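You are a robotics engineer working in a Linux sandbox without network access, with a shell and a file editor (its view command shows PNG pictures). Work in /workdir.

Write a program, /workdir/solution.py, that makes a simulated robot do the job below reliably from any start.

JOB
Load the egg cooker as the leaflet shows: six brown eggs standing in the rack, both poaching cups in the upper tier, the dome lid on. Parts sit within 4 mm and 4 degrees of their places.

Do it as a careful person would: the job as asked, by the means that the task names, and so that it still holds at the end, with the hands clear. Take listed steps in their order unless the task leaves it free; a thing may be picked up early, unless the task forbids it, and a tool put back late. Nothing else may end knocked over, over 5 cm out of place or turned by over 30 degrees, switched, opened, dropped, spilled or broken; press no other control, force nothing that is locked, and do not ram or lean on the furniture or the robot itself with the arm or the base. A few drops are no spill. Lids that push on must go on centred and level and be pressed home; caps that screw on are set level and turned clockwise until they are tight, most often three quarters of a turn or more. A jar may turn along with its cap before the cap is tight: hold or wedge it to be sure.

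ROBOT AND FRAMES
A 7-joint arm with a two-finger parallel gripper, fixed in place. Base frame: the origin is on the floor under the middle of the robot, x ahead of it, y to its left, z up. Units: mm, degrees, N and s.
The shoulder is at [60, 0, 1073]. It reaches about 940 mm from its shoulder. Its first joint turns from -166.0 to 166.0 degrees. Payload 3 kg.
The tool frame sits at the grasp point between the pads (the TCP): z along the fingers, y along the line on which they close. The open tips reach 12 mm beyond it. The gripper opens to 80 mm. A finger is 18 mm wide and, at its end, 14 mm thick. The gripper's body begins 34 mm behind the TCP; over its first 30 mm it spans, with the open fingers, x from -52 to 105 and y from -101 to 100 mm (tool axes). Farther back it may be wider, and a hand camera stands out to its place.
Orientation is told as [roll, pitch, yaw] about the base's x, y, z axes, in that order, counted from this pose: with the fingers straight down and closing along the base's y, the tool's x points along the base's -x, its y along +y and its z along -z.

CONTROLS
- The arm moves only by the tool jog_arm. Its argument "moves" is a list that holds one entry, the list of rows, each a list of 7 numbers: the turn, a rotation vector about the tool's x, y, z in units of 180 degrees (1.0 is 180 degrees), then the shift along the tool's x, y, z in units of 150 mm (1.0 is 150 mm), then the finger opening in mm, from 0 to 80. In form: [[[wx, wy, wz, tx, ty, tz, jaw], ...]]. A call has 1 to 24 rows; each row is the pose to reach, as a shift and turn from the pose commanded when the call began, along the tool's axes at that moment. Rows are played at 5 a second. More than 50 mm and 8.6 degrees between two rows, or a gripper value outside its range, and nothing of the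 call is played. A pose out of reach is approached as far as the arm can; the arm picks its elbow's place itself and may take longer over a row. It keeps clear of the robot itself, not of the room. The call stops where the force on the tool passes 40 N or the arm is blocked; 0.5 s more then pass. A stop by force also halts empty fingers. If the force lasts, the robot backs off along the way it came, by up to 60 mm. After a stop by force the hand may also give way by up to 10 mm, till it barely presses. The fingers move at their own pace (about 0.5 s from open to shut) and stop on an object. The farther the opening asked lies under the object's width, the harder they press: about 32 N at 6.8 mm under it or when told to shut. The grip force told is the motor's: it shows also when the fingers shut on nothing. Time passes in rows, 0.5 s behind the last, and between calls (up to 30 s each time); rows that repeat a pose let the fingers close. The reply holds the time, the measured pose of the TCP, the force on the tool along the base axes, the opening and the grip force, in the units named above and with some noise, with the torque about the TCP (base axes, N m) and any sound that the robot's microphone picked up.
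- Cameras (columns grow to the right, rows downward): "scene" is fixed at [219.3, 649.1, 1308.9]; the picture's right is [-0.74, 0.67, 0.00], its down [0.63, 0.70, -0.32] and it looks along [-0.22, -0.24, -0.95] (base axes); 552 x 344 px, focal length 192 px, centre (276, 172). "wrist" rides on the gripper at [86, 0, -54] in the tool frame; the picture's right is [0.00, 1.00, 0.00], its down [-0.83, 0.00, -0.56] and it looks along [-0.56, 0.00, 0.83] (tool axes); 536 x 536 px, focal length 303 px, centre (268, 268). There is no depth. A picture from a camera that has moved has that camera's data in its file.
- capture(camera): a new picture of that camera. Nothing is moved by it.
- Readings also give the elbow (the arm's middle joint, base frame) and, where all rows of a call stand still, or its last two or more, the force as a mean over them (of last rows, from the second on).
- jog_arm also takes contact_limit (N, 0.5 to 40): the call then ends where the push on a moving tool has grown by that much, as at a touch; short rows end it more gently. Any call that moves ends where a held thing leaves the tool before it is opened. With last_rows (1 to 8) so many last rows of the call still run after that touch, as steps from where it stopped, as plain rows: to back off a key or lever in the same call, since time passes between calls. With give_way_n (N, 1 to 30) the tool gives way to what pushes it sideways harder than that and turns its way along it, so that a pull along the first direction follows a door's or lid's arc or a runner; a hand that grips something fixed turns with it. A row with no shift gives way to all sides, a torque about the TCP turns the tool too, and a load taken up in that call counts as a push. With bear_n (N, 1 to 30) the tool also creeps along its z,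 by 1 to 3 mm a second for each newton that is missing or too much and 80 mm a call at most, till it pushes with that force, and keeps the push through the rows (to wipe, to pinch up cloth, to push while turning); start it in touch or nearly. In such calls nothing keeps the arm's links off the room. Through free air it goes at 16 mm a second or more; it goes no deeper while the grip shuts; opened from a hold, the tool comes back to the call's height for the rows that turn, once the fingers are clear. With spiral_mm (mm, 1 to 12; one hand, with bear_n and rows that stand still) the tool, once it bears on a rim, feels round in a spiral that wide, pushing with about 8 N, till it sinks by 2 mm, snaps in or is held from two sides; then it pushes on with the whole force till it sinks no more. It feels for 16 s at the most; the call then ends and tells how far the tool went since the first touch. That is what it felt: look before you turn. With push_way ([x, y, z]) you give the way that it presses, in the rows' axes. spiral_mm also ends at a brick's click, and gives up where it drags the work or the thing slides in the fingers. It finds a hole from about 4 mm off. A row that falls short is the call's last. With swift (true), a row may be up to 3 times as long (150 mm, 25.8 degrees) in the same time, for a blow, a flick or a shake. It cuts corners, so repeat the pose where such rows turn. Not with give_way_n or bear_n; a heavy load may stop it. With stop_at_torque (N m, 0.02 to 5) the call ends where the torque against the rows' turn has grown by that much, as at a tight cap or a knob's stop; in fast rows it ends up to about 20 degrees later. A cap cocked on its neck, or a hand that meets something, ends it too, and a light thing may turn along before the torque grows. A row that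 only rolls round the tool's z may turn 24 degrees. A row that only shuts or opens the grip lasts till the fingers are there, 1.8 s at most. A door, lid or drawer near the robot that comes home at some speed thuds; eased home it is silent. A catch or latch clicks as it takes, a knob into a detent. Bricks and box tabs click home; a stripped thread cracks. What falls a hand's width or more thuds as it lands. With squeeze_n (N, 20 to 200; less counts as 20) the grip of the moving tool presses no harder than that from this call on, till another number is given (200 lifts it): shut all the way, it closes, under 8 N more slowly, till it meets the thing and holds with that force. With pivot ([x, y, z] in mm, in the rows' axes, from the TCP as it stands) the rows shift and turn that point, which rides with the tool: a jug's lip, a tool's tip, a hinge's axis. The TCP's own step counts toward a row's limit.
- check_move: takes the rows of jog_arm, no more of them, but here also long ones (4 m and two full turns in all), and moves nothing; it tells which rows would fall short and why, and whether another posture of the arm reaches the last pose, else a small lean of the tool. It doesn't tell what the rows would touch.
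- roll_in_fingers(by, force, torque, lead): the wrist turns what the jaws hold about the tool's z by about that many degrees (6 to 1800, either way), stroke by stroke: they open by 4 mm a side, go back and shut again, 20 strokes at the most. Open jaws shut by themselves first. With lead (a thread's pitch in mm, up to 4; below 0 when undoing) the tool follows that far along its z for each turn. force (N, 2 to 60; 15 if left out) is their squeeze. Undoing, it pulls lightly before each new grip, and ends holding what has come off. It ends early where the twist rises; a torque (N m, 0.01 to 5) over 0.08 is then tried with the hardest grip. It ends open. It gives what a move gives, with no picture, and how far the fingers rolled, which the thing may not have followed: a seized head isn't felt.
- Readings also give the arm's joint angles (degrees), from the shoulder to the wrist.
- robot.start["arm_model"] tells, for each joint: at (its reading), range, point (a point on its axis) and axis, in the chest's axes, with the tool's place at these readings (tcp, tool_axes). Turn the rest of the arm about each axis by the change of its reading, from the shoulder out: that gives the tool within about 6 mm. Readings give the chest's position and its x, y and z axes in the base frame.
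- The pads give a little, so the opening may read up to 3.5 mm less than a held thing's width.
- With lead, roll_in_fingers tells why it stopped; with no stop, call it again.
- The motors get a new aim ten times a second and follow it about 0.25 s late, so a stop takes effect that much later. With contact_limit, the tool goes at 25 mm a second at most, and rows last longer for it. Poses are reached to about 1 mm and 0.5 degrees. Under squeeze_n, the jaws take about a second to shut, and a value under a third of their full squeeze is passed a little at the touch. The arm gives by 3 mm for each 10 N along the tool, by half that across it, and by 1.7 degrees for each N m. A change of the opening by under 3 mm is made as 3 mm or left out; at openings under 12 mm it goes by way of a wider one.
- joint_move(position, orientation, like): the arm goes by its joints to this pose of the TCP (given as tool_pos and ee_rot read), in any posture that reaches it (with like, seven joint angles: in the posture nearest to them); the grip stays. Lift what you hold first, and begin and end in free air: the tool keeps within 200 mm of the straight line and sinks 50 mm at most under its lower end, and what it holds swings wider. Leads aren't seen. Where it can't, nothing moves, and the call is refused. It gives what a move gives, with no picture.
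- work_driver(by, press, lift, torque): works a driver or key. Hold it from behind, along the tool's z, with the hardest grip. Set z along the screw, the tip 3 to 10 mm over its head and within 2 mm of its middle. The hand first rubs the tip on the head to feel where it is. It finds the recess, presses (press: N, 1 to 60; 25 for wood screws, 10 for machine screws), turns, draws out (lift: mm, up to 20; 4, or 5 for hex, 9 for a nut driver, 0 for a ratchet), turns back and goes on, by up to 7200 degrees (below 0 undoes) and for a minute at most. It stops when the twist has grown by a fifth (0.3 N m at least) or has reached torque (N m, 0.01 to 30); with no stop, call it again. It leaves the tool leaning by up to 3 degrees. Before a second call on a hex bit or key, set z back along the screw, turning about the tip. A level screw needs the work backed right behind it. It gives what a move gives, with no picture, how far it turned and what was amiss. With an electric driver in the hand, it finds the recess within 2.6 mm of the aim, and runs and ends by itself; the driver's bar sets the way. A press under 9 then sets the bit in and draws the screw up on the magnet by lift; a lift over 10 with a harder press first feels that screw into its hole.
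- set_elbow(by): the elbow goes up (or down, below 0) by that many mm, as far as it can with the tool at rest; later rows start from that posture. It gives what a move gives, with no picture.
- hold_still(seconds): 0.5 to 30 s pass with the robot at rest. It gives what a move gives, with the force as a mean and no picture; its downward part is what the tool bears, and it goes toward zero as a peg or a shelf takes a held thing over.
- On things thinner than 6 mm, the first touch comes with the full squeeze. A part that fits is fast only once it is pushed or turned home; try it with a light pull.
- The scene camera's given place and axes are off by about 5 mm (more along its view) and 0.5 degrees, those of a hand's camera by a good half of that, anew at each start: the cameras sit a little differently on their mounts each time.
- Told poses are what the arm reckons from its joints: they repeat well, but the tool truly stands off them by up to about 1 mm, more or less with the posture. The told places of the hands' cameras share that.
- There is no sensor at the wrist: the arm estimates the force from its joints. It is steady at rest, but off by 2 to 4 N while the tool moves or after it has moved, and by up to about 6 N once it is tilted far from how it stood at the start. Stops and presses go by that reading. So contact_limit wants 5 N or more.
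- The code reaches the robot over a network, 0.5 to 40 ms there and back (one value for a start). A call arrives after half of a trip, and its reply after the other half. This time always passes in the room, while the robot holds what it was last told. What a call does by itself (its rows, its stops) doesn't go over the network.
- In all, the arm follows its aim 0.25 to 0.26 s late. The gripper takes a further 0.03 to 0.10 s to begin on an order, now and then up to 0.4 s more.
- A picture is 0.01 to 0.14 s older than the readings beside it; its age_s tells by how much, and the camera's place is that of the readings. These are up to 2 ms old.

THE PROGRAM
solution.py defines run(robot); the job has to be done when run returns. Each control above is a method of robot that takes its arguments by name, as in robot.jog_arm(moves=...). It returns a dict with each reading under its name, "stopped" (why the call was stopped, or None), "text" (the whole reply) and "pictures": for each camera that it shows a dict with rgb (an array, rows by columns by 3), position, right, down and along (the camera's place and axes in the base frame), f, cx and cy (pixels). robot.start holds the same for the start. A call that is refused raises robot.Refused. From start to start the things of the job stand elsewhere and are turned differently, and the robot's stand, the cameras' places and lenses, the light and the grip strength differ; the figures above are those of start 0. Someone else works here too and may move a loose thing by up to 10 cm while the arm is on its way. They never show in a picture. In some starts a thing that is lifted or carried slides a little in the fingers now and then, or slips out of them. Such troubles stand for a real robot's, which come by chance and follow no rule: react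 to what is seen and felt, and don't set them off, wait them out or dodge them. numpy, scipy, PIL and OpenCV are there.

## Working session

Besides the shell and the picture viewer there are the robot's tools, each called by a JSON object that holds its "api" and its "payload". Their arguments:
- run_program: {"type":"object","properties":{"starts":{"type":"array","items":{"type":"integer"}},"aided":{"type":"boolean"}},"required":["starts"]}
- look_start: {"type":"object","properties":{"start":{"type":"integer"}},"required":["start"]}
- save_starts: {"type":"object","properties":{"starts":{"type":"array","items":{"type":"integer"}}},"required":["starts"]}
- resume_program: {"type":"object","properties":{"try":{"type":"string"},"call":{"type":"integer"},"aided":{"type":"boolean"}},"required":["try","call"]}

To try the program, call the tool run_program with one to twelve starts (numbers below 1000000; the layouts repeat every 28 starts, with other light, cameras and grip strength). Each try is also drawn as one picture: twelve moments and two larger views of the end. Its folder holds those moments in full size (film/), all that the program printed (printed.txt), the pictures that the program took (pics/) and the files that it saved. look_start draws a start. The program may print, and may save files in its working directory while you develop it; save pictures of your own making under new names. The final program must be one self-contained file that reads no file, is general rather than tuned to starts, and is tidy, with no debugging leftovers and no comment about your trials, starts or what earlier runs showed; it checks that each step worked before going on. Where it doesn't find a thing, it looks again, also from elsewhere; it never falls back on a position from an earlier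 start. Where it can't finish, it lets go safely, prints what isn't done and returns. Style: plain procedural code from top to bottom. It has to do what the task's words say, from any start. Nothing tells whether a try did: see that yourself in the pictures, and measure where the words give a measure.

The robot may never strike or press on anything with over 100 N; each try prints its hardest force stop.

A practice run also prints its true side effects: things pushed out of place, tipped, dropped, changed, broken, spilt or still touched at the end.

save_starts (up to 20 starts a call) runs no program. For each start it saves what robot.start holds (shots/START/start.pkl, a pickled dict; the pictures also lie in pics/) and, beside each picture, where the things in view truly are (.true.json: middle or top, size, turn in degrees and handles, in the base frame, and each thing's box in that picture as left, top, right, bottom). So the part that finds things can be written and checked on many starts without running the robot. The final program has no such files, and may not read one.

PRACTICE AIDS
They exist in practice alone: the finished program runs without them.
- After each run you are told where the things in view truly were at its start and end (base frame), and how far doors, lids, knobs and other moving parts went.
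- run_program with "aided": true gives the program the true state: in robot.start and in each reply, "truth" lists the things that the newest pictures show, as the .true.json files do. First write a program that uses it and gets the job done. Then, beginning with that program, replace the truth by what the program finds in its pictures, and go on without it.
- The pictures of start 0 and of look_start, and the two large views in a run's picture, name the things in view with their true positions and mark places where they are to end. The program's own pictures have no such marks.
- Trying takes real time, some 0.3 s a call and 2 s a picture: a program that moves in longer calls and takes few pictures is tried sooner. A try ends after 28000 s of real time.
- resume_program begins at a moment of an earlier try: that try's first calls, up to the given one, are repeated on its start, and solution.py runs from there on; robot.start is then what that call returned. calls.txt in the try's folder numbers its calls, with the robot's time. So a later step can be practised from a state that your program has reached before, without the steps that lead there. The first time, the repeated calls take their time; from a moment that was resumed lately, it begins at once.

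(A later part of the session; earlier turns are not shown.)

View /workdir/runs/032_start56/film.png

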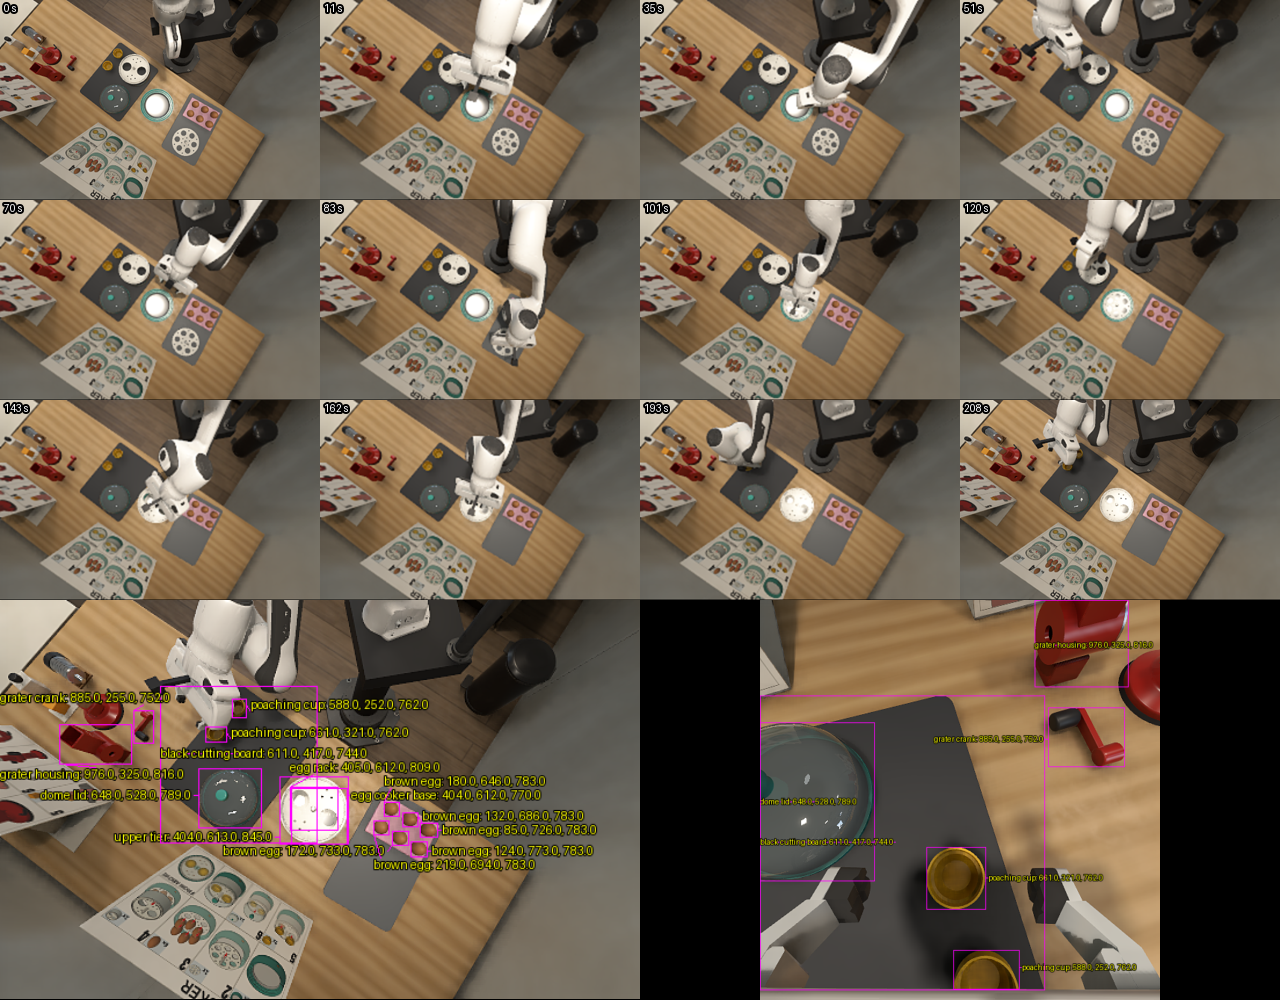

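```bash
cd /workdir; cat dev/build.sh; wc -l dev/p*.py dev/tail.py; cat dev/p1_head.py; cat dev/p5_job.py
```

```text
#!/bin/bash
cd /workdir; cat dev/p[1-9]_*.py > solution.py
[ "$1" = final ] || cat dev/tail.py >> solution.py
python -c "import ast;ast.parse(open('solution.py').read())" && wc -l solution.py
  159 dev/p1_head.py
  187 dev/p2_vision.py
  174 dev/p3_find.py
  168 dev/p4_move.py
  493 dev/p5_job.py
   76 dev/tail.py
 1257 total
"""Load the egg cooker as its leaflet shows: rack, six eggs, upper tier, two cups, lid.

Units are mm, degrees and N. A pose is a pair (point, axes) in the base frame; a part's
origin is the middle of its foot, an egg's is its middle. Parts are found by laying their
known outlines on the pictures of the hand's camera, which is first calibrated on the cooker.
"""
from collections import namedtuple
from types import SimpleNamespace

import cv2
import numpy as np
from scipy.ndimage import map_coordinates, maximum_filter, uniform_filter1d
from scipy.optimize import least_squares, linear_sum_assignment
from scipy.spatial.transform import Rotation

UP = np.array([0.0, 0.0, 1.0])
UPRIGHT = np.eye(3)
HAND_DOWN = np.diag([-1.0, 1.0, -1.0])
CAMERA_PLACE = np.array([86.2, 0.0, -54.2])
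CAMERA_AXES = np.array([[0, 1, 0], [-0.8271, 0, -0.5621], [-0.5621, 0, 0.8271]]).T
GAMMA = 2.2  # a pixel's value to this power is the light that fell on it

# Round edges of the parts: distance from the axis, bearing, radius, height, whether it is the
# upper edge of its wall, and +1 for a rim or -1 for a hole.
EDGES = {
    "base": [(0, 0, 94.7, 60, True, 1), (0, 0, 74.9, 43.8, True, -1)],
    "rack": [(0, 0, 79.9, 4, True, 1)]
    + [(52, a, 16.2, 3.8, True, -1) for a in range(0, 360, 60)]
    + [(r, a, 3.7, 3.9, True, -1) for r in (24, 68) for a in range(30, 360, 60)],
    "tier": [(0, 0, 87.9, 70, True, 1)]
    + [(44, a, 25.7, 69.8, True, -1) for a in (0, 180)]
    + [(r, a + b, 3.1, 69.7, True, -1) for a in (90, 270)
       for r, b in ((40, 0), (62, 0), (56.5, 22.9), (56.5, -22.9))],
    "cup": [(0, 0, 29.1, 28.6, True, 1), (0, 0, 28.7, 14.5, False, 1)],
    "knob": [(0, 0, 15.6, 78.7, True, 1), (0, 0, 13.5, 58, False, 1)],
}
EDGES["lid"] = EDGES["knob"] + [(0, 0, 88.5, 3.6, True, 1), (0, 0, 88.3, 0, False, 1),
                                (0, 0, 84, 4.6, True, -1), (0, 0, 84.8, 0, False, -1)]
# The egg's radius and height from its tip down to its blunt end.
EGG_PROFILE = np.array([(20.7 * np.sin(a) * (1 - 0.135 * np.cos(a)), 28.2 * np.cos(a))
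                        for a in np.linspace(0, np.pi, 300)])
# The bulk of the parts as stacks of flat rings: height, inner radius, outer radius.
BULK = {
    "base": [(60, 88, 95), (52, 81.5, 95)],
    "rack": [(3, 0, 80)] + [(z, 0, 6) for z in range(11, 52, 8)],
    "tier": [(z, 86, 88) for z in (20, 40)] + [(68, 0, 88), (78, 84, 86)]
    + [(z, 0, 6) for z in range(75, 108, 8)],
    "cup": [(z, 0, 29) for z in (15, 22, 29)],
    "lid": [(30, 0, 88), (50, 0, 75), (58, 0, 50), (82, 0, 16)],
    "egg": [(z, 0, r) for r, z in EGG_PROFILE[12::24]],
}
REPEAT = {"rack": 60, "tier": 180}  # the turn after which a part looks the same
COUNT = {"rack": 1, "egg": 6, "tier": 1, "cup": 2, "lid": 1}
# The share of a part's outline that has to lie on edges for the part to count as seen.
SURE = {"base": 0.55, "rack": 0.5, "tier": 0.5, "cup": 0.5, "egg": 0.5, "lid": 0.3}
Grip = namedtuple("Grip", [
    "height",   # of the grip over the part's origin
    "leans",    # of the hand, to choose from
    "wide",     # opening outside the cooker
    "narrow",   # opening inside it
    "width",    # between the pads
    "squeeze",
    "doubt",    # a slide in the fingers that seems smaller than this is passed over
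    "outlook",  # heights over the seat from which the cooker shows past the held part
    "hover",    # the height from which the part is lowered
    "press",    # how far the arm goes on after the touch; below 0 it backs off
])
GRIPS = {
    "rack": Grip(33, (34, 36, 38), 50, 40, 11.5, 40, 0, (28, 60), 28, 1),
    "egg": Grip(1, (0, 12, 24), 54, 47, 39.7, 20, 1.8, (70, 110), 25, 2.5),
    "tier": Grip(93, (34, 42), 50, 40, 11.5, 60, 0, (), 60, 2),
    "cup": Grip(21, (0, 12, 24, 36, -15), 76, 68, 57, 20, 2, (70, 110), 35, -1.5),
    "lid": Grip(75, (25, 35, 45), 60, 60, 31, 60, 4, (), 50, 4),
}
OVER_TIER = 30  # the lowest grip on a seated cup at which the fingers clear the tier
# Where a part belongs: on what, how far from its axis, how high over its origin.
SEATS = {"rack": ("base", 0, 44), "egg": ("rack", 52, 23), "tier": ("base", 0, 52),
         "cup": ("tier", 44, 54), "lid": ("tier", 0, 70)}

state = SimpleNamespace()


class Slipped(Exception):
    """The part is not between the fingers."""


class Stuck(Exception):
    """The job can't be carried on."""


class OutOfReach(Stuck):
    """No pose of the hand will do."""


# ---------------------------------------------------------------- geometry

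def turn(vector):
    return Rotation.from_rotvec(vector, degrees=True).as_matrix()


def turn_of(axes):
    return Rotation.from_matrix(axes).as_rotvec(degrees=True)


def yawed(angle):
    return turn(UP * angle)


def heading(angle):
    angle = np.radians(angle)
    return np.stack([np.cos(angle), np.sin(angle), 0 * angle], -1)


def bearing(vector):
    return np.degrees(np.arctan2(vector[1], vector[0]))


def wrapped(angle, period=360):
    return (angle + period / 2) % period - period / 2


def apart(a, b):
    return np.hypot(a[0] - b[0], a[1] - b[1])


def at_height(point, z):
    return np.array([point[0], point[1], z])


def raised(pose, height):
    return pose[0] + height * UP, pose[1]


def yaw_of(axes):
    return bearing((axes[0, 0] + axes[1, 1], axes[1, 0] - axes[0, 1]))


def tilt_of(axes):
    """The shortest turn that takes the upright to the z axis, as a rotation vector."""
    return unit(np.cross(UP, axes[:, 2])) * np.degrees(np.arccos(np.clip(axes[2, 2], -1, 1)))


def joined(a, b):
    return a[0] + a[1] @ b[0], a[1] @ b[1]


def inverse(pose):
    return -pose[1].T @ pose[0], pose[1].T


def difference(a, b):
    """How unlike two poses are: in mm or in degrees, whichever is more."""
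    return max(np.linalg.norm(a[0] - b[0]), np.linalg.norm(turn_of(a[1].T @ b[1])))


def unit(vectors):
    return vectors / (np.linalg.norm(vectors, axis=-1, keepdims=True) + 1e-9)


# ---------------------------------------------------------------- looking round

def find_base():
    """Find the cooker's base in the first pictures, or else by looking round, and look at it."""
    pictures = state.robot.start["pictures"]
    shots = [make_shot(pictures["scene"]),
             make_shot(pictures["wrist"], tool_pose(), state.reading["finger_gap"])]
    home = state.aim[0]
    state.table = home[2] - 200
    for swing, spin in ((0, 180), (-20, 180), (-20, 90), (0, 0), (-45, 180), (15, 180)):
        pose, share = max((spot_base(shot) for shot in shots), key=lambda result: result[1])
        if share > SURE["base"]:
            state.table = pose[0][2]
            shot = look_at(pose[0], 400, hand_axes(azimuth(pose[0]), 34, 180))
            pose, share = spot_base(shot)
            if share > SURE["base"]:
                state.things.append(new_thing("base", pose, known=True))
                state.table = pose[0][2]
                return shot
        point = state.shoulder + yawed(swing) @ (home - state.shoulder)
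        shots = [look_from((point, hand_axes(azimuth(point), 34, spin)))]
    raise Stuck("the cooker's base was not found")


def calibrate(far):
    """Fit the mount of the hand's camera and the base's place to views from all round."""
    base = the("base")
    for _ in range(3):
        over = base.pose[0] + 135 * UP
        shots = [look_from((over, hand_axes(azimuth(over), lean, spin)))
                 for lean, spin in ((30, 180), (0, 180), (0, 90), (0, 0), (0, -90))]
        slack = (10, 10, 10, 0.01, 0.01, 0.01)
        rough, _ = fit(base, [far] + shots, slack, 25, calibrate=True)
        pose, share = fit(base, [far] + shots, slack, 25, rough, calibrate=True)
        if share > SURE["base"]:
            base.pose, state.table = pose, pose[0][2]
            return
        state.mount = np.zeros(6)
        far = look_at(base.pose[0], 400, hand_axes(azimuth(base.pose[0]), 34, 180))
        base.pose = spot_base(far)[0] or base.pose
    raise Stuck("the views of the base don't agree")


def resting_height(kind):
    """About the height of a part's origin while it waits on a board, an egg in its holder."""
    return state.table + (43 if kind == "egg" else 8)


def survey(kinds):
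    """Look over the table on both sides of the cooker till all loose parts of these kinds show."""
    base = the("base").pose[0]
    found = {kind: [] for kind in kinds}
    for swing, lean, spin in ((20, 34, 180), (-24, 34, 180), (0, 34, 180), (20, 10, 90), (-24, 10, 90),
                              (-24, 0, -90), (20, 0, -90), (0, 0, 0), (0, 0, 180)):
        point = at_height(state.shoulder + yawed(swing) @ (base - state.shoulder), state.table + 290)
        shot = look_from((point - 30 * heading(azimuth(point)), hand_axes(azimuth(point), lean, spin)))
        middle = ground_point(shot, shot.centre - (0, 40), state.table)
        for kind in kinds:
            placed = [thing.pose for thing in seated(kind)]
            for pose in find(kind, shot, at_height(middle, resting_height(kind)), 300):
                if all(apart(pose[0], other[0]) > 30 for other in found[kind] + placed):
                    found[kind].append(pose)
        kinds = [kind for kind in kinds if len(found[kind] + seated(kind)) < COUNT[kind]]
        if not kinds:
            break
    for kind, poses in found.items():
        noted = note_places(kind, poses)
        state.things = [t for t in state.things if t.kind != kind or t.slot is not None
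                        or any(t is other for other in noted)]


def hunt(thing, slot):
    """Look for a part that has fallen or is missing: nearby, then over the whole table.

    Returns the part, or None if it wasn't nearby.
    """
    centre = at_height(thing.pose[0], state.table + 60)
    thing.slot, state.jaw = None, 80
    shots = [look_at(centre, 330, hand_axes(azimuth(centre), lean, spin))
             for lean, spin in ((34, 180), (10, 90), (0, 0))]
    pose = spot_fallen(thing, shots)
    if pose is None:
        survey([thing.kind])
        return None
    thing.pose = pose
    if np.linalg.norm(pose[0] - seat(thing.kind, slot)[0]) < 6:
        thing.slot = slot
    return thing


def shift_cooker(part, point, yaw):
    """Give a part of the cooker a new place and yaw; the rest of it goes along."""
    spin = wrapped(yaw - yaw_of(part.pose[1]), REPEAT.get(part.kind, 360))
    shift = joined((at_height(point, 0), yawed(spin)), (-at_height(part.pose[0], 0), UPRIGHT))
    for thing in state.things:
        if thing.kind == "base" or thing.slot is not None:
            thing.pose = joined(shift, thing.pose)


def still_there(kind, shot):
    """Measure the base or a part that sits in it; False if it doesn't show where it was."""
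    thing = the(kind)
    pose, share = fit(thing, [shot], (3, 3, 0.02, 0.01, 0.01, 1), 6)
    if share > SURE[kind]:
        thing.pose = pose
    return share > SURE[kind]


def read_lamp():
    """Take the base's yaw from the lamp on its wall; the rack and the tier are lined up with it."""
    point = the("base").pose[0]
    front = azimuth(point) + 180
    sides = [front + swing for swing in (0, 45, -45, 90, -90)]
    for _ in range(6):
        side = sides.pop(0)
        shot = look_at(point + 30 * UP, 250, hand_axes(side + 180, 25, 0))
        if fit(the("base"), [shot], (0.5, 0.5, 0.02, 0.01, 0.01, 1), 3)[1] < SURE["base"] - 0.2:
            return False
        lamp = lamp_bearing(shot, point)
        if lamp is not None and (abs(wrapped(lamp - side)) < 12 or abs(wrapped(lamp - front)) > 90):
            shift_cooker(the("base"), point, lamp + 90)
            return True
        sides.insert(0 if lamp is not None else len(sides), front if lamp is None else lamp)
    return False


def find_cooker_again():
    """Find the cooker's place and yaw after it was moved; once the tier is on, that is what shows."""
    part = (seated("tier") or [the("base")])[0]
    centre = part.pose[0]
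    for lean, spin in ((34, 180), (10, 90), (0, 0), (34, 180)):
        shot = look_at(centre, 420, hand_axes(azimuth(centre), lean, spin))
        for point, axes in candidates(part.kind, shot, centre, 160, 3):
            shift_cooker(part, point, yaw_of(axes if part.kind == "tier" else part.pose[1]))
            if fit(part, [shot], (3, 3, 0.02, 0.01, 0.01, 1))[1] > SURE[part.kind]:
                shots = [look_at(point + 60 * UP, 260, hand_axes(azimuth(point), 34, 180)),
                         look_at(point + 60 * UP, 260, hand_axes(azimuth(point), 0, 0))]
                pose, share = fit(part, shots, (5, 5, 0.02, 0.01, 0.01, 2), 8)
                shift_cooker(part, pose[0], yaw_of(pose[1]))
                if share > SURE[part.kind] and (part.kind == "tier" or read_lamp()):
                    return
    raise Stuck("the cooker was not found again")


# ---------------------------------------------------------------- choosing grips

def seat(kind, slot):
    support, offset, height = SEATS[kind]
    point, yaw = the(support).pose[0], yaw_of(the(support).pose[1])
    return point + offset * heading(yaw + slot) + height * UP, yawed(yaw)


def seat_pose(kind, slot, angle, grip):
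    """The pose of the hand in which a part, held with this grip and turned so, is on its seat."""
    point, axes = seat(kind, slot)
    tool = joined((point, axes @ yawed(angle)), inverse(grip))
    if kind == "cup":  # it sinks the last bit by itself
        tool = raised(tool, max(point[2] + OVER_TIER - tool[0][2], 0))
    return tool


def misfit(thing):
    """How far a thing is from its seat: mm and degrees."""
    point, axes = seat(thing.kind, thing.slot)
    angle = np.linalg.norm(tilt_of(thing.pose[1]))
    if thing.kind in REPEAT:
        angle = np.hypot(angle, wrapped(yaw_of(thing.pose[1]) - yaw_of(axes), REPEAT[thing.kind]))
    return np.linalg.norm(thing.pose[0] - point), angle


def room(tool, opening, near):
    """How far each point of the hand and the wrist in this pose stays from the rings and the table."""
    points = np.vstack([tool[0] + hand_points(opening) @ tool[1].T, wrist_points(tool)])
    radius = np.linalg.norm(points[:, None, :2] - near[:, :2], axis=-1)
    aside = np.maximum(radius - near[:, 4], near[:, 3] - radius)
    gaps = np.maximum(aside, points[:, None, 2] - near[:, 2]).min(1)
    return np.minimum(gaps, points[:, 2] - state.table)


def lifted_clear(tool, margin):
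    while room(tool, state.jaw, rings(None)).min() < margin:
        tool = raised(tool, 10)
    return tool


def workable(tool):
    return reachable(tool) and reachable(raised(tool, 50))


def best_tool(options, thing, opening):
    """The index of the reachable pose that keeps clearest of other things and suits the arm."""
    near, costs = rings(thing), []
    for tool in options:
        lean, spin = lean_and_spin(tool)
        size = np.linalg.norm(lean)
        awkward = abs(wrapped(bearing(lean) + 90 - azimuth(tool[0]))) * size / 34 + size * 3
        crowding = np.exp(-np.maximum(room(tool, opening, near), -15) / 2.5).sum()
        cost = crowding + 0.02 * awkward + 0.001 * abs(spin - 45)
        costs.append(cost if workable(tool) else np.inf)
    if min(costs, default=np.inf) == np.inf:
        raise OutOfReach(f"the arm can't reach there with the {thing.kind}")
    return int(np.argmin(costs))


def opening_for(thing):
    grip = GRIPS[thing.kind]
    return grip.narrow if in_cooker(thing) else grip.wide


def grip_point(thing, slot):
    """An egg that goes between two others is held higher, to keep the fingers over the rim."""
    height = OVER_TIER if thing.kind == "cup" and in_cooker(thing) else GRIPS[thing.kind].height
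    if thing.kind == "egg":
        height += 4.5 * ({(slot - 60) % 360, (slot + 60) % 360} <= {t.slot for t in seated("egg")})
    return thing.pose[0] + height * thing.pose[1][:, 2]


def grasp_pose(thing, slot, hold):
    tilt = tilt_of(thing.pose[1])
    return grip_point(thing, slot), turn(tilt) @ hand_axes(*hold, 180)


def choose_hold(thing, slot):
    """The bearing and the lean of the hand with which a thing can be taken and put on its seat."""
    def suits_seat(hold):
        grip = joined(inverse(grasp_pose(thing, slot, hold)), thing.pose)
        return any(workable(seat_pose(thing.kind, slot, angle, grip))
                   for angle in range(0, 360, REPEAT.get(thing.kind, 60)))

    holds = [(outward, lean) for lean in GRIPS[thing.kind].leans for outward in range(0, 360, 5)
             if suits_seat((outward, lean))]
    options = [grasp_pose(thing, slot, hold) for hold in holds]
    return holds[best_tool(options, thing, opening_for(thing))]


# ---------------------------------------------------------------- taking and putting

def pick_out(thing, shot):
    """Bring a thing's pose up to date from one picture; False if it doesn't show there."""
    if in_cooker(thing) or np.linalg.norm(tilt_of(thing.pose[1])) > 5:
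        pose, share = fit(thing, [shot], (3, 3, 2, 3, 3, 3), 10)
        if share > SURE[thing.kind]:
            thing.pose = pose
        return True
    noted = note_places(thing.kind, find(thing.kind, shot, thing.pose[0], 140))
    return any(thing is other for other in noted)


def study(thing, slot):
    """Measure a thing from several sides and stay over it. Returns the hold, or None if it's gone."""
    for _ in range(3):
        state.jaw = opening_for(thing)
        point, axes = grasp_pose(thing, slot, choose_hold(thing, slot))
        spin = lean_and_spin((point, axes))[1]
        sides = [lifted_clear((point + 100 * UP, axes @ yawed(90 if spin > 45 else -90)), 25)]
        if thing.kind == "egg" and thing.slot is not None:  # its lean is hard to see
            sides = [(point + 55 * UP, hand_axes(azimuth(point), 0, other))
                     for other in ((-90, 0, 90, 180) if spin > 45 else (180, 90, 0, -90))]
        shots = [look_from(pose) for pose in sides]
        if not pick_out(thing, shots[0]):
            return None
        if apart(grip_point(thing, slot), point) > 40:
            continue
        hold = choose_hold(thing, slot)
        shots.append(look_from(lifted_clear(raised(grasp_pose(thing, slot, hold), 50), 5)))
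        starts = [raised(thing.pose, height) for height in (0, -7, 7)]
        pose, share = best_fit(thing, shots, starts, (8, 8, 8, 4, 4, 5), 12)
        if share > SURE[thing.kind]:
            thing.pose = pose
            return hold
    return None


def take(thing, slot, hold):
    grip, grasp = GRIPS[thing.kind], grasp_pose(thing, slot, hold)
    if lower(grasp, 0, 8) > 3:
        raise Slipped
    set_fingers(0, squeeze_n=grip.squeeze)
    if abs(state.reading["finger_gap"] - grip.width) > 4:
        raise Slipped
    state.held, state.taken_at, state.gap = thing, tool_pose(), state.reading["finger_gap"]
    point, axes = joined(inverse(tool_pose()), thing.pose)
    off_centre = joined(inverse(tool_pose()), (grip_point(thing, slot), UPRIGHT))[0][1]
    state.grip = point - (0, off_centre, 0), axes
    thing.slot = None
    rise(40)


def check_grip(shot):
    """Measure how the part sits in the fingers; it may have slid or swung between the pads."""
    thing, tool = state.held, shot.tool
    swings, slack = (0, 7, -7, 14, -14), (3, 3, 3, 3, 3, 3)
    if thing.kind == "egg":  # its outline hardly changes with a swing
        swings, slack = (0,), (1.2, 0.5, 2, 1, 0.5, 1)
    starts = [joined(tool, joined((np.zeros(3), turn((0, swing, 0))), state.grip)) for swing in swings]
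    starts = [raised(pose, -drop) for drop in (0, 5, 10, 15) for pose in starts]
    pose, share = best_fit(thing, [shot], starts, slack, 12, yawed(bearing(tool[1][:, 1]) - 90))
    if share > SURE[thing.kind] and difference(pose, starts[0]) > GRIPS[thing.kind].doubt:
        state.grip = joined(inverse(tool), pose)


def let_go(opening):
    state.held = None
    set_fingers(opening)
    rise(50)


def slid_far():
    """A part that has slid to the fingers' tips lets them close a little further."""
    return state.reading["finger_gap"] < state.gap - 1.8


def put(thing, slot):
    """Set the held part on its seat and let go. If that can't be done, put the part back."""
    grip, support = GRIPS[thing.kind], SEATS[thing.kind][0]

    def tool_for(angle):
        return seat_pose(thing.kind, slot, angle, state.grip)

    angles = range(0, 360, REPEAT.get(thing.kind, 3))
    angle = angles[best_tool([tool_for(a) for a in angles], thing, grip.narrow)]
    seen = not grip.outlook or slid_far() or any(
        still_there(support, look_from(raised(tool_for(angle), height))) for height in grip.outlook)
    for _ in range(4):
        if not seen or slid_far():
            break
        goal = tool_for(angle)
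        shot = look_from(raised(goal, grip.hover))
        check_grip(shot)
        still_there(support, shot)
        if difference(goal, tool_for(angle)) < 3 and -5 < lower(tool_for(angle), 7, 6) < 3:
            follow([raised(state.aim, -grip.press)] * 3)
            point, axes = joined(tool_pose(), state.grip)
            thing.pose, thing.slot = (at_height(point, seat(thing.kind, slot)[0][2]), axes), slot
            let_go(grip.narrow)
            return True
    put_back()
    find_cooker_again()
    if thing.kind == "tier":  # it may have come down on the eggs
        inspect("egg")
    return False


def put_back():
    """Set the held part down where it was taken."""
    travel(raised(state.taken_at, 40))
    lower(state.taken_at, 7, 6)
    let_go(opening_for(state.held))


# ---------------------------------------------------------------- setting things right

def pinch(kind, grasp, opening):
    """Come down on a pose and shut the fingers there; False if something is in the way."""
    state.jaw = opening
    travel(raised(grasp, 50))
    if lower(grasp, 0, 8) > 3:
        return False
    set_fingers(0, squeeze_n=GRIPS[kind].squeeze)
    return True


def slide_rack(grasp, goal):
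    """Take the top of the rack's post in one pose of the hand and slide it to another."""
    if pinch("rack", grasp, 22):
        follow(line(state.aim, goal, 1.5) + [goal, goal])
    let_go(22)


def pull_rack_nearer():
    """A rack that is too far out to be lifted may still be reached with the fingers' tips."""
    rack = the("rack")
    angle = azimuth(rack.pose[0]) + 6  # turned a little, which lifts the wrist's bulge
    outward, axes = heading(angle), hand_axes(angle, 44, 180)
    still_there("rack", look_from((rack.pose[0] + 100 * UP, axes)))
    point = rack.pose[0] + 48 * UP - 11 * outward
    slide_rack((point, axes), (point + UP - 25 * outward, axes))
    rack.pose = rack.pose[0] - 25 * outward, rack.pose[1]


def centre_rack():
    """Slide the loaded rack back to its place."""
    rack, (point, axes) = the("rack"), seat("rack", 0)
    options = [(rack.pose[0] + 42 * UP, hand_axes(outward, 0, 180)) for outward in range(0, 360, 10)]
    grasp = options[best_tool(options, rack, 22)]
    spin = yawed(wrapped(yaw_of(axes) - yaw_of(rack.pose[1]), REPEAT["rack"]))
    slide_rack(grasp, (at_height(point, grasp[0][2] + 1), spin @ grasp[1]))


def upturned(cup, slot, hold):
    """A cup looks much the same either way up, so the shut fingers feel for its hollow."""
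    state.jaw, inside = 0, grasp_pose(cup, slot, hold)
    travel(raised(inside, 50))
    left = lower(inside, 0, 8)
    rise(50)
    set_fingers(opening_for(cup))
    return left > 12


def turn_over(cup):
    """Take an upturned cup with the hand leaning one way; from the other, it tips upright."""
    def leaning(point, lean):
        options = [(point, hand_axes(outward, lean, 180)) for outward in range(0, 360, 10)]
        return options[best_tool(options, cup, GRIPS["cup"].wide)]

    if pinch("cup", leaning(cup.pose[0] + OVER_TIER * UP, 40), opening_for(cup)):
        rise(40)
        cup.pose = state.taken_at[0] - GRIPS["cup"].height * UP, UPRIGHT
        travel(leaning(cup.pose[0] + 80 * UP, -58))
    let_go(GRIPS["cup"].wide)


# ---------------------------------------------------------------- the job

def install(kind, slot):
    """Bring a part of this kind to its seat, and see that it sits there."""
    thing, puts, fell = next((t for t in seated(kind) if t.slot == slot), None), 0, False
    for _ in range(12):
        if thing is None:
            if not loose(kind):
                survey([kind])
            if not loose(kind):
                raise Stuck(f"no {kind} was found")
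            thing = min(loose(kind), key=lambda t: apart(t.pose[0], the("base").pose[0]))
        try:
            hold = study(thing, slot)
        except OutOfReach:
            if kind != "rack":
                raise
            pull_rack_nearer()
            continue
        if hold is None:
            thing = hunt(thing, slot)
            continue
        if kind == "cup" and fell and upturned(thing, slot, hold):
            turn_over(thing)
            thing = hunt(thing, slot)
            continue
        if thing.slot is not None and max(misfit(thing)) < min(2.1 + 0.2 * puts, 3.4):
            return
        opening = opening_for(thing)
        try:
            take(thing, slot, hold)
            puts, fell = puts + put(thing, slot), False
        except Slipped:
            thing.pose = at_height(state.aim[0], thing.pose[0][2]), UPRIGHT
            let_go(opening)
            thing, fell = hunt(thing, slot), True
    raise Stuck(f"the {kind} could not be seated")


def inspect(kind):
    """Measure the seated parts of a kind once more, from all round, and set right those that are off."""
    for _ in range(4):
        state.jaw = 80
        over = raised(seat(kind, 0), 65)[0]
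        over = at_height(the("base").pose[0], over[2])
        shots = [look_from((over, hand_axes(azimuth(over), 0, spin))) for spin in range(-100, 200, 59)]
        off = []
        for thing in [the(SEATS[kind][0])] + seated(kind):
            thing.pose, _ = fit(thing, shots, (3, 3, 2, 4, 4, 3), 8)
            if thing.kind == kind and max(misfit(thing)) > 2.6:
                off.append(thing.slot)
        if kind == "egg" and max(misfit(the("rack"))) > 2:
            centre_rack()
        elif not off:
            return
        for slot in off:
            install(kind, slot)


def run(robot):
    state.robot, state.reading, state.jaw = robot, robot.start, 80
    state.aim, state.mount, state.things, state.held = tool_pose(), np.zeros(6), [], None
    state.shoulder = np.add(robot.start["chest position"], robot.start["arm_model"]["point"][1])
    to_do = list(COUNT)
    try:
        calibrate(find_base())
        survey(to_do)
        if not read_lamp():
            find_cooker_again()
        for kind, count in COUNT.items():
            for slot in range(0, 360, 360 // count):
                install(kind, slot)
            if count > 1:
                inspect(kind)
            to_do.remove(kind)
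        print("The egg cooker is loaded.")
    except (Stuck, robot.Refused) as trouble:
        print(f"Stopped: {trouble}. Not done: {', '.join(to_do)}.")
        if state.held:
            put_back()
    rise(80)
```

```bash
cd /workdir; cat dev/p4_move.py; cat dev/tail.py
```

```text
# ---------------------------------------------------------------- moving

def tool_pose():
    turned = Rotation.from_euler("xyz", state.reading["ee_rot"], degrees=True).as_matrix()
    return np.array(state.reading["tool_pos"], float), turned @ HAND_DOWN


def azimuth(point):
    return bearing(point - state.shoulder)


def hand_axes(outward, lean, spin):
    """Fingers leaning toward a bearing; at a spin of 180 the camera is on that side."""
    return yawed(outward) @ turn((0, -lean, 0)) @ yawed(spin) @ HAND_DOWN


def lean_and_spin(pose):
    """The hand's lean as a rotation vector, and its spin counted from the way out of the arm."""
    lean = tilt_of(pose[1] @ HAND_DOWN)
    yaw = yaw_of(turn(-lean) @ pose[1] @ HAND_DOWN)
    return lean, wrapped(yaw - azimuth(pose[0]) - 47) + 47


def wrist(pose):
    """The middle of the arm's wrist: behind the hand, and off its axis toward the shoulder."""
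    along = pose[1][:, 2]
    inward = state.shoulder - pose[0]
    return pose[0] - 207 * along + 88 * unit(inward - (inward @ along) * along)


def wrist_points(pose):
    """Points under the wrist, which stands out to the left along the axis of its joint."""
    ahead = unit(wrist(pose) - state.shoulder)
    left = unit(np.cross(ahead, pose[1][:, 2]))
    return wrist(pose) - 75 * UP + [a * ahead + b * left for a in (-45, 0, 45) for b in (-45, 0, 45, 90)]


def reachable(pose):
    return np.linalg.norm(wrist(pose) - state.shoulder) < 714 and -105 < lean_and_spin(pose)[1] < 200


def hand_points(opening):
    """Points on the fingers and on the front of the gripper's body, in the tool's frame."""
    fingers = [(x, side * (opening / 2 + y), z) for side in (-1, 1) for x in (-9, 0, 9)
               for y, z in ((0, 12), (7, 12), (14.5, 12), (0, -4), (14.5, -4), (20.5, -12), (26.5, -20))]
    body = [(x, y, -34) for x in (-40, 0, 50, 100) for y in range(-100, 101, 25)]
    return np.array(fingers + body)


def rings(but):
    """The rings of all things but one: x, y, height, inner radius, outer radius."""
    return np.array([(*(thing.pose[0] + height * thing.pose[1][:, 2]), inner, outer)
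                     for thing in state.things if thing is not but
                     for height, inner, outer in BULK[thing.kind]]).reshape(-1, 5)


def safe_level(start, goal):
    """The height at which the hand and its load clear everything between two poses."""
    near = rings(state.held)
    way = (goal[0] - start[0])[:2]
    share = np.clip((near[:, :2] - start[0][:2]) @ way / (way @ way + 1), 0, 1)
    off = np.linalg.norm(start[0][:2] + share[:, None] * way - near[:, :2], axis=1)
    top = near[off < near[:, 4] + 150, 2].max(initial=state.table + 60)
    hang = max(-(hand_points(80) @ axes[2]).min() for axes in (start[1], goal[1]))
    if state.held:
        foot = -(start[1] @ state.grip[0])[2] + (28 if state.held.kind == "egg" else 0)
        hang = max(hang, foot + 15)  # it may slide down on the way
    return top + hang + 16


def line(start, goal, step=40):
    """Poses from start to goal in steps that a row can take, within the wrist's range."""
    (lean_a, spin_a), (lean_b, spin_b) = lean_and_spin(start), lean_and_spin(goal)
    yaw_a, yaw_b = spin_a + azimuth(start[0]), spin_b + azimuth(goal[0])
    turning = np.hypot(yaw_b - yaw_a, np.linalg.norm(lean_b - lean_a))
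    count = int(max(np.linalg.norm(goal[0] - start[0]) / step, turning / 6)) + 1
    return [(start[0] + s * (goal[0] - start[0]),
             turn(lean_a + s * (lean_b - lean_a)) @ yawed(yaw_a + s * (yaw_b - yaw_a)) @ HAND_DOWN)
            for s in np.arange(1, count + 1) / count]


def follow(poses, **options):
    """Play the poses as rows. Returns True if a touch, a force or the arm's reach ended the move.

    Rows count from the pose last commanded, which isn't told: state.aim reckons it, and is drawn
    a little toward the measured pose after each call.
    """
    for first in range(0, len(poses), 20):
        chunk = poses[first:first + 20]
        steps = [joined(inverse(state.aim), pose) for pose in chunk]
        rows = [[*map(float, turn_of(axes) / 180), *map(float, shift / 150), float(state.jaw)]
                for shift, axes in steps]
        state.reading = state.robot.jog_arm(moves=[rows], **options)
        stopped = state.reading["stopped"]
        shift, axes = joined(inverse(chunk[-1]), tool_pose())
        trust = 1 if stopped or np.linalg.norm(shift) > 3 else 0.3
        state.aim = joined(chunk[-1], (trust * shift, turn(trust * turn_of(axes))))
        if state.held and state.reading["finger_gap"] < GRIPS[state.held.kind].width - 7:
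            raise Slipped
        if stopped or difference(chunk[-1], state.aim) > 8:
            return True
    return False


def travel(goal):
    """Go to a pose, over everything that stands on the way, and come to rest there."""
    for _ in range(3):
        corners = [state.aim, goal]
        turning = np.linalg.norm(turn_of(goal[1] @ state.aim[1].T))
        if apart(state.aim[0], goal[0]) > 8 or turning > 10:
            level = safe_level(state.aim, goal)
            corners[1:1] = [raised(pose, level - pose[0][2]) for pose in corners if pose[0][2] < level]
        poses = []
        for start, end in zip(corners, corners[1:]):
            poses += line(start, end) + [end]
        if follow(poses + [goal]):
            follow(line(state.aim, raised(state.aim, 40), 10))
        elif np.linalg.norm(tool_pose()[0] - goal[0]) < 4:
            return
    raise Stuck("the hand can't get to where it should be")


def lower(goal, beyond, force):
    """Come straight down on a pose till something is touched; returns the height left over it.

    The arm lands a little differently each time, so the last bit starts from a well centred stop.
    """
    near, top = raised(goal, 5), (at_height(goal[0], state.aim[0][2]), goal[1])
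    for _ in range(5):
        follow(line(state.aim, top))
        if follow(line(top, near, 5) + [near], contact_limit=force):
            return tool_pose()[0][2] - goal[0][2]
        if apart(tool_pose()[0], goal[0]) < 0.45:
            break
        top = raised(goal, 14)
    end = raised(goal, -beyond)
    follow(line(near, end, 2.5) + [end, end], contact_limit=force)
    return tool_pose()[0][2] - goal[0][2]


def set_fingers(opening, **options):
    state.jaw = opening
    follow([state.aim] * (4 if opening else 6), **options)


def rise(height):
    start = raised(state.aim, 15)
    follow(line(state.aim, start, 5) + line(start, raised(state.aim, height), 20))


def snap():
    picture = state.robot.capture(camera="wrist")["pictures"]["wrist"]
    return make_shot(picture, tool_pose(), state.reading["finger_gap"])


def look_from(pose):
    """A picture from this pose of the hand, or from as near to it as the arm gets."""
    for _ in range(30):
        if not reachable(pose):
            pose = pose[0] - 10 * heading(azimuth(pose[0])), pose[1]
    travel(pose)
    return snap()


def look_at(point, distance, axes):
    return look_from((point - axes @ (distance * CAMERA_AXES[:, 2] + CAMERA_PLACE), axes))




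# ================= development logging
import pickle as _pk, traceback as _tb, time as _time
_L = SimpleNamespace(truth=[], f=None, n=0, rec=[], last={}, was=None)
_NAME = {"base": "base", "rack": "rack", "egg": "brown", "tier": "tier", "cup": "cup", "lid": "lid"}
_MID = {"base": 30, "rack": 25.5, "egg": 0, "tier": 53.5, "cup": 14.5, "lid": 41}
def _log(*a):
    print("%6.1f #%d" % (state.reading["time_s"], _L.n), *a, file=_L.f, flush=True)
def _f(p): return "[%.1f %.1f %.1f] yaw %.1f tilt(%.1f %.1f)" % (*p[0], yaw_of(p[1]), *np.degrees(np.arcsin(p[1][:2, 2])))
def _vs(kind, pose):
    mid = pose[0] + _MID[kind] * pose[1][:, 2]
    c = [t for t in _L.truth if _NAME[kind] in t["name"] and "leaflet" not in t["name"]]
    if not c: return _f(pose)
    t = min(c, key=lambda t: np.linalg.norm(mid - t["centre"]))
    return _f(pose) + " ERR (%.1f %.1f %.1f) yaw %s truetilt %s" % (*(mid - t["centre"]), "%.1f" % wrapped(yaw_of(pose[1]) - t["yaw"], REPEAT.get(kind, 360)) if kind in ("rack", "tier", "base") else "-", t["tilt"])
class _R:
    def __init__(s, r): s.r = r; s.start = r.start; s.Refused = r.Refused
    def capture(s, **k):
        r = s.r.capture(**k); _L.n += 1
        t = r.get("truth", []); _L.truth = t["things"] if isinstance(t, dict) else t
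        _L.rec.append(dict(n=_L.n, tool=tool_pose(), gap=state.reading["finger_gap"], truth=_L.truth, mount=state.mount.copy(),
             things=[(t.kind, t.pose, t.slot, t is state.held) for t in state.things], grip=getattr(state, "grip", None)))
        for x in _L.truth:
            old = _L.last.setdefault(x["name"], [])
            d = min([np.linalg.norm(np.subtract(y, x["centre"])) for y in old] + [1e4])
            if d > 3:
                old.append(x["centre"])
                if 1e4 > d > 6 and _L.n > 1 and len(old) > (6 if "brown" in x["name"] else 2 if "cup" in x["name"] else 1) and apart(x["centre"], state.aim[0]) > 12 and x["centre"][2] < 805: _log("MOVED?", x["name"], x["centre"], x["yaw"], x["tilt"], round(d))
        return r
    def jog_arm(s, **k):
        r = s.r.jog_arm(**k)
        t = r.get("truth", []); _L.now = t["things"] if isinstance(t, dict) else t
        if r["stopped"] and "contact_limit" not in k: _log("STOP", r["stopped"][:110], r["tool_pos"], r["finger_gap"], r["wrist_force"])
        if state.held and abs(r["finger_gap"] - getattr(_L, "gap", 0)) > 0.9 and _L.was is state.held: _log("GAP", state.held.kind, _L.gap, "->", r["finger_gap"], "from", state.aim[0].round(), "to", r["tool_pos"], "taken", state.taken_at[0].round())
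        _L.gap, _L.was = r["finger_gap"], state.held
        if "sound" in r["text"].lower() or "heard" in r["text"].lower(): _log("SOUND", [l for l in r["text"].split("\n") if "sound" in l.lower() or "heard" in l.lower()])
        return r
    def __getattr__(s, n): return getattr(s.r, n)
def _wrap(name, after):
    old = globals()[name]
    def new(*a, **k):
        try: r = old(*a, **k)
        except Slipped: 
            _log("SLIPPED in", name, state.reading["tool_pos"], state.reading["finger_gap"]); raise
        after(r, *a, **k); return r
    globals()[name] = new
def _bf(r, *a, **k): _L.share = r[1]
_wrap("best_fit", _bf)
_wrap("survey", lambda r, kinds: _log("survey", kinds, [(t.kind, t.pose[0].round().tolist()) for t in state.things if t.kind in kinds]))
_wrap("calibrate", lambda r, *a: _log("calib", state.mount.round(2), _vs("base", the("base").pose)))
_wrap("read_lamp", lambda r: _log("lamp", r, _vs("base", the("base").pose), "share %.2f" % _L.fshare))
_wrap("study", lambda r, t, s: _log("study", t.kind, s, r, _vs(t.kind, t.pose), "share %.2f" % getattr(_L, "share", 0), "" if t.slot is None else "MISFIT %.1f %.1f" % misfit(t)))
_wrap("check_grip", lambda r, shot: _log("  grip", state.held.kind, state.grip[0].round(1), _vs(state.held.kind, joined(shot.tool, state.grip)), "share %.2f" % _L.share, "gap", state.reading["finger_gap"]))
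def _ft(r, *a, **k): _L.fshare = r[1]
_fit0 = fit
_wrap("fit", _ft)
_wrap("still_there", lambda r, kind, shot: _log("  support", kind, r, _vs(kind, the(kind).pose), "share %.2f" % _L.fshare))
_wrap("put_back", lambda r: _log("PUTBACK"))
_wrap("find_cooker_again", lambda r: _log("REFOUND", _vs("base", the("base").pose)))
_wrap("lower", lambda r, goal, beyond, force: _log("  lower %.1f" % r, (tool_pose()[0] - goal[0]).round(1), state.reading["wrist_force"], "spin %.0f" % lean_and_spin(goal)[1], "wrist", wrist(goal).round(), "j5 %.0f" % state.reading["joint angles"][4], "elbow", np.round(state.reading["elbow"])))
_wrap("inspect", lambda r, kind: [_log("inspect", t.kind, t.slot, _vs(t.kind, t.pose), "MISFIT %.1f %.1f" % misfit(t)) for t in [the(SEATS[kind][0])] + seated(kind)])
_wrap("pull_rack_nearer", lambda r: _log("PULL RACK"))
_wrap("centre_rack", lambda r: _log("CENTRE RACK"))
_wrap("spot_fallen", lambda r, t, shots: _log("HUNT", t.kind, r is not None, _vs(t.kind, r or t.pose), "share %.2f" % (_fit0(t, shots, (3, 3, 3, 3, 3, 3), 3, r)[1] if r else 0), [(x["centre"], x["tilt"]) for x in _L.truth if _NAME[t.kind] in x["name"] and "leaflet" not in x["name"]]))
_wrap("upturned", lambda r, *a: _log("FEEL upturned", r))
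_wrap("turn_over", lambda r, *a: _log("TURNOVER", state.reading["tool_pos"], np.round(state.reading["joint angles"])))
_wrap("take", lambda r, *a: None)
_wrap("put", lambda r, *a: None)
_run = run
def run(robot):
    _L.f = open("log.txt", "w"); t0 = _time.process_time()
    try: _run(_R(robot))
    except Exception: print(_tb.format_exc()[-700:])
    _log("end cpu %.0f" % (_time.process_time() - t0))
    _pk.dump(_L.rec, open("rec.pkl", "wb"))
```

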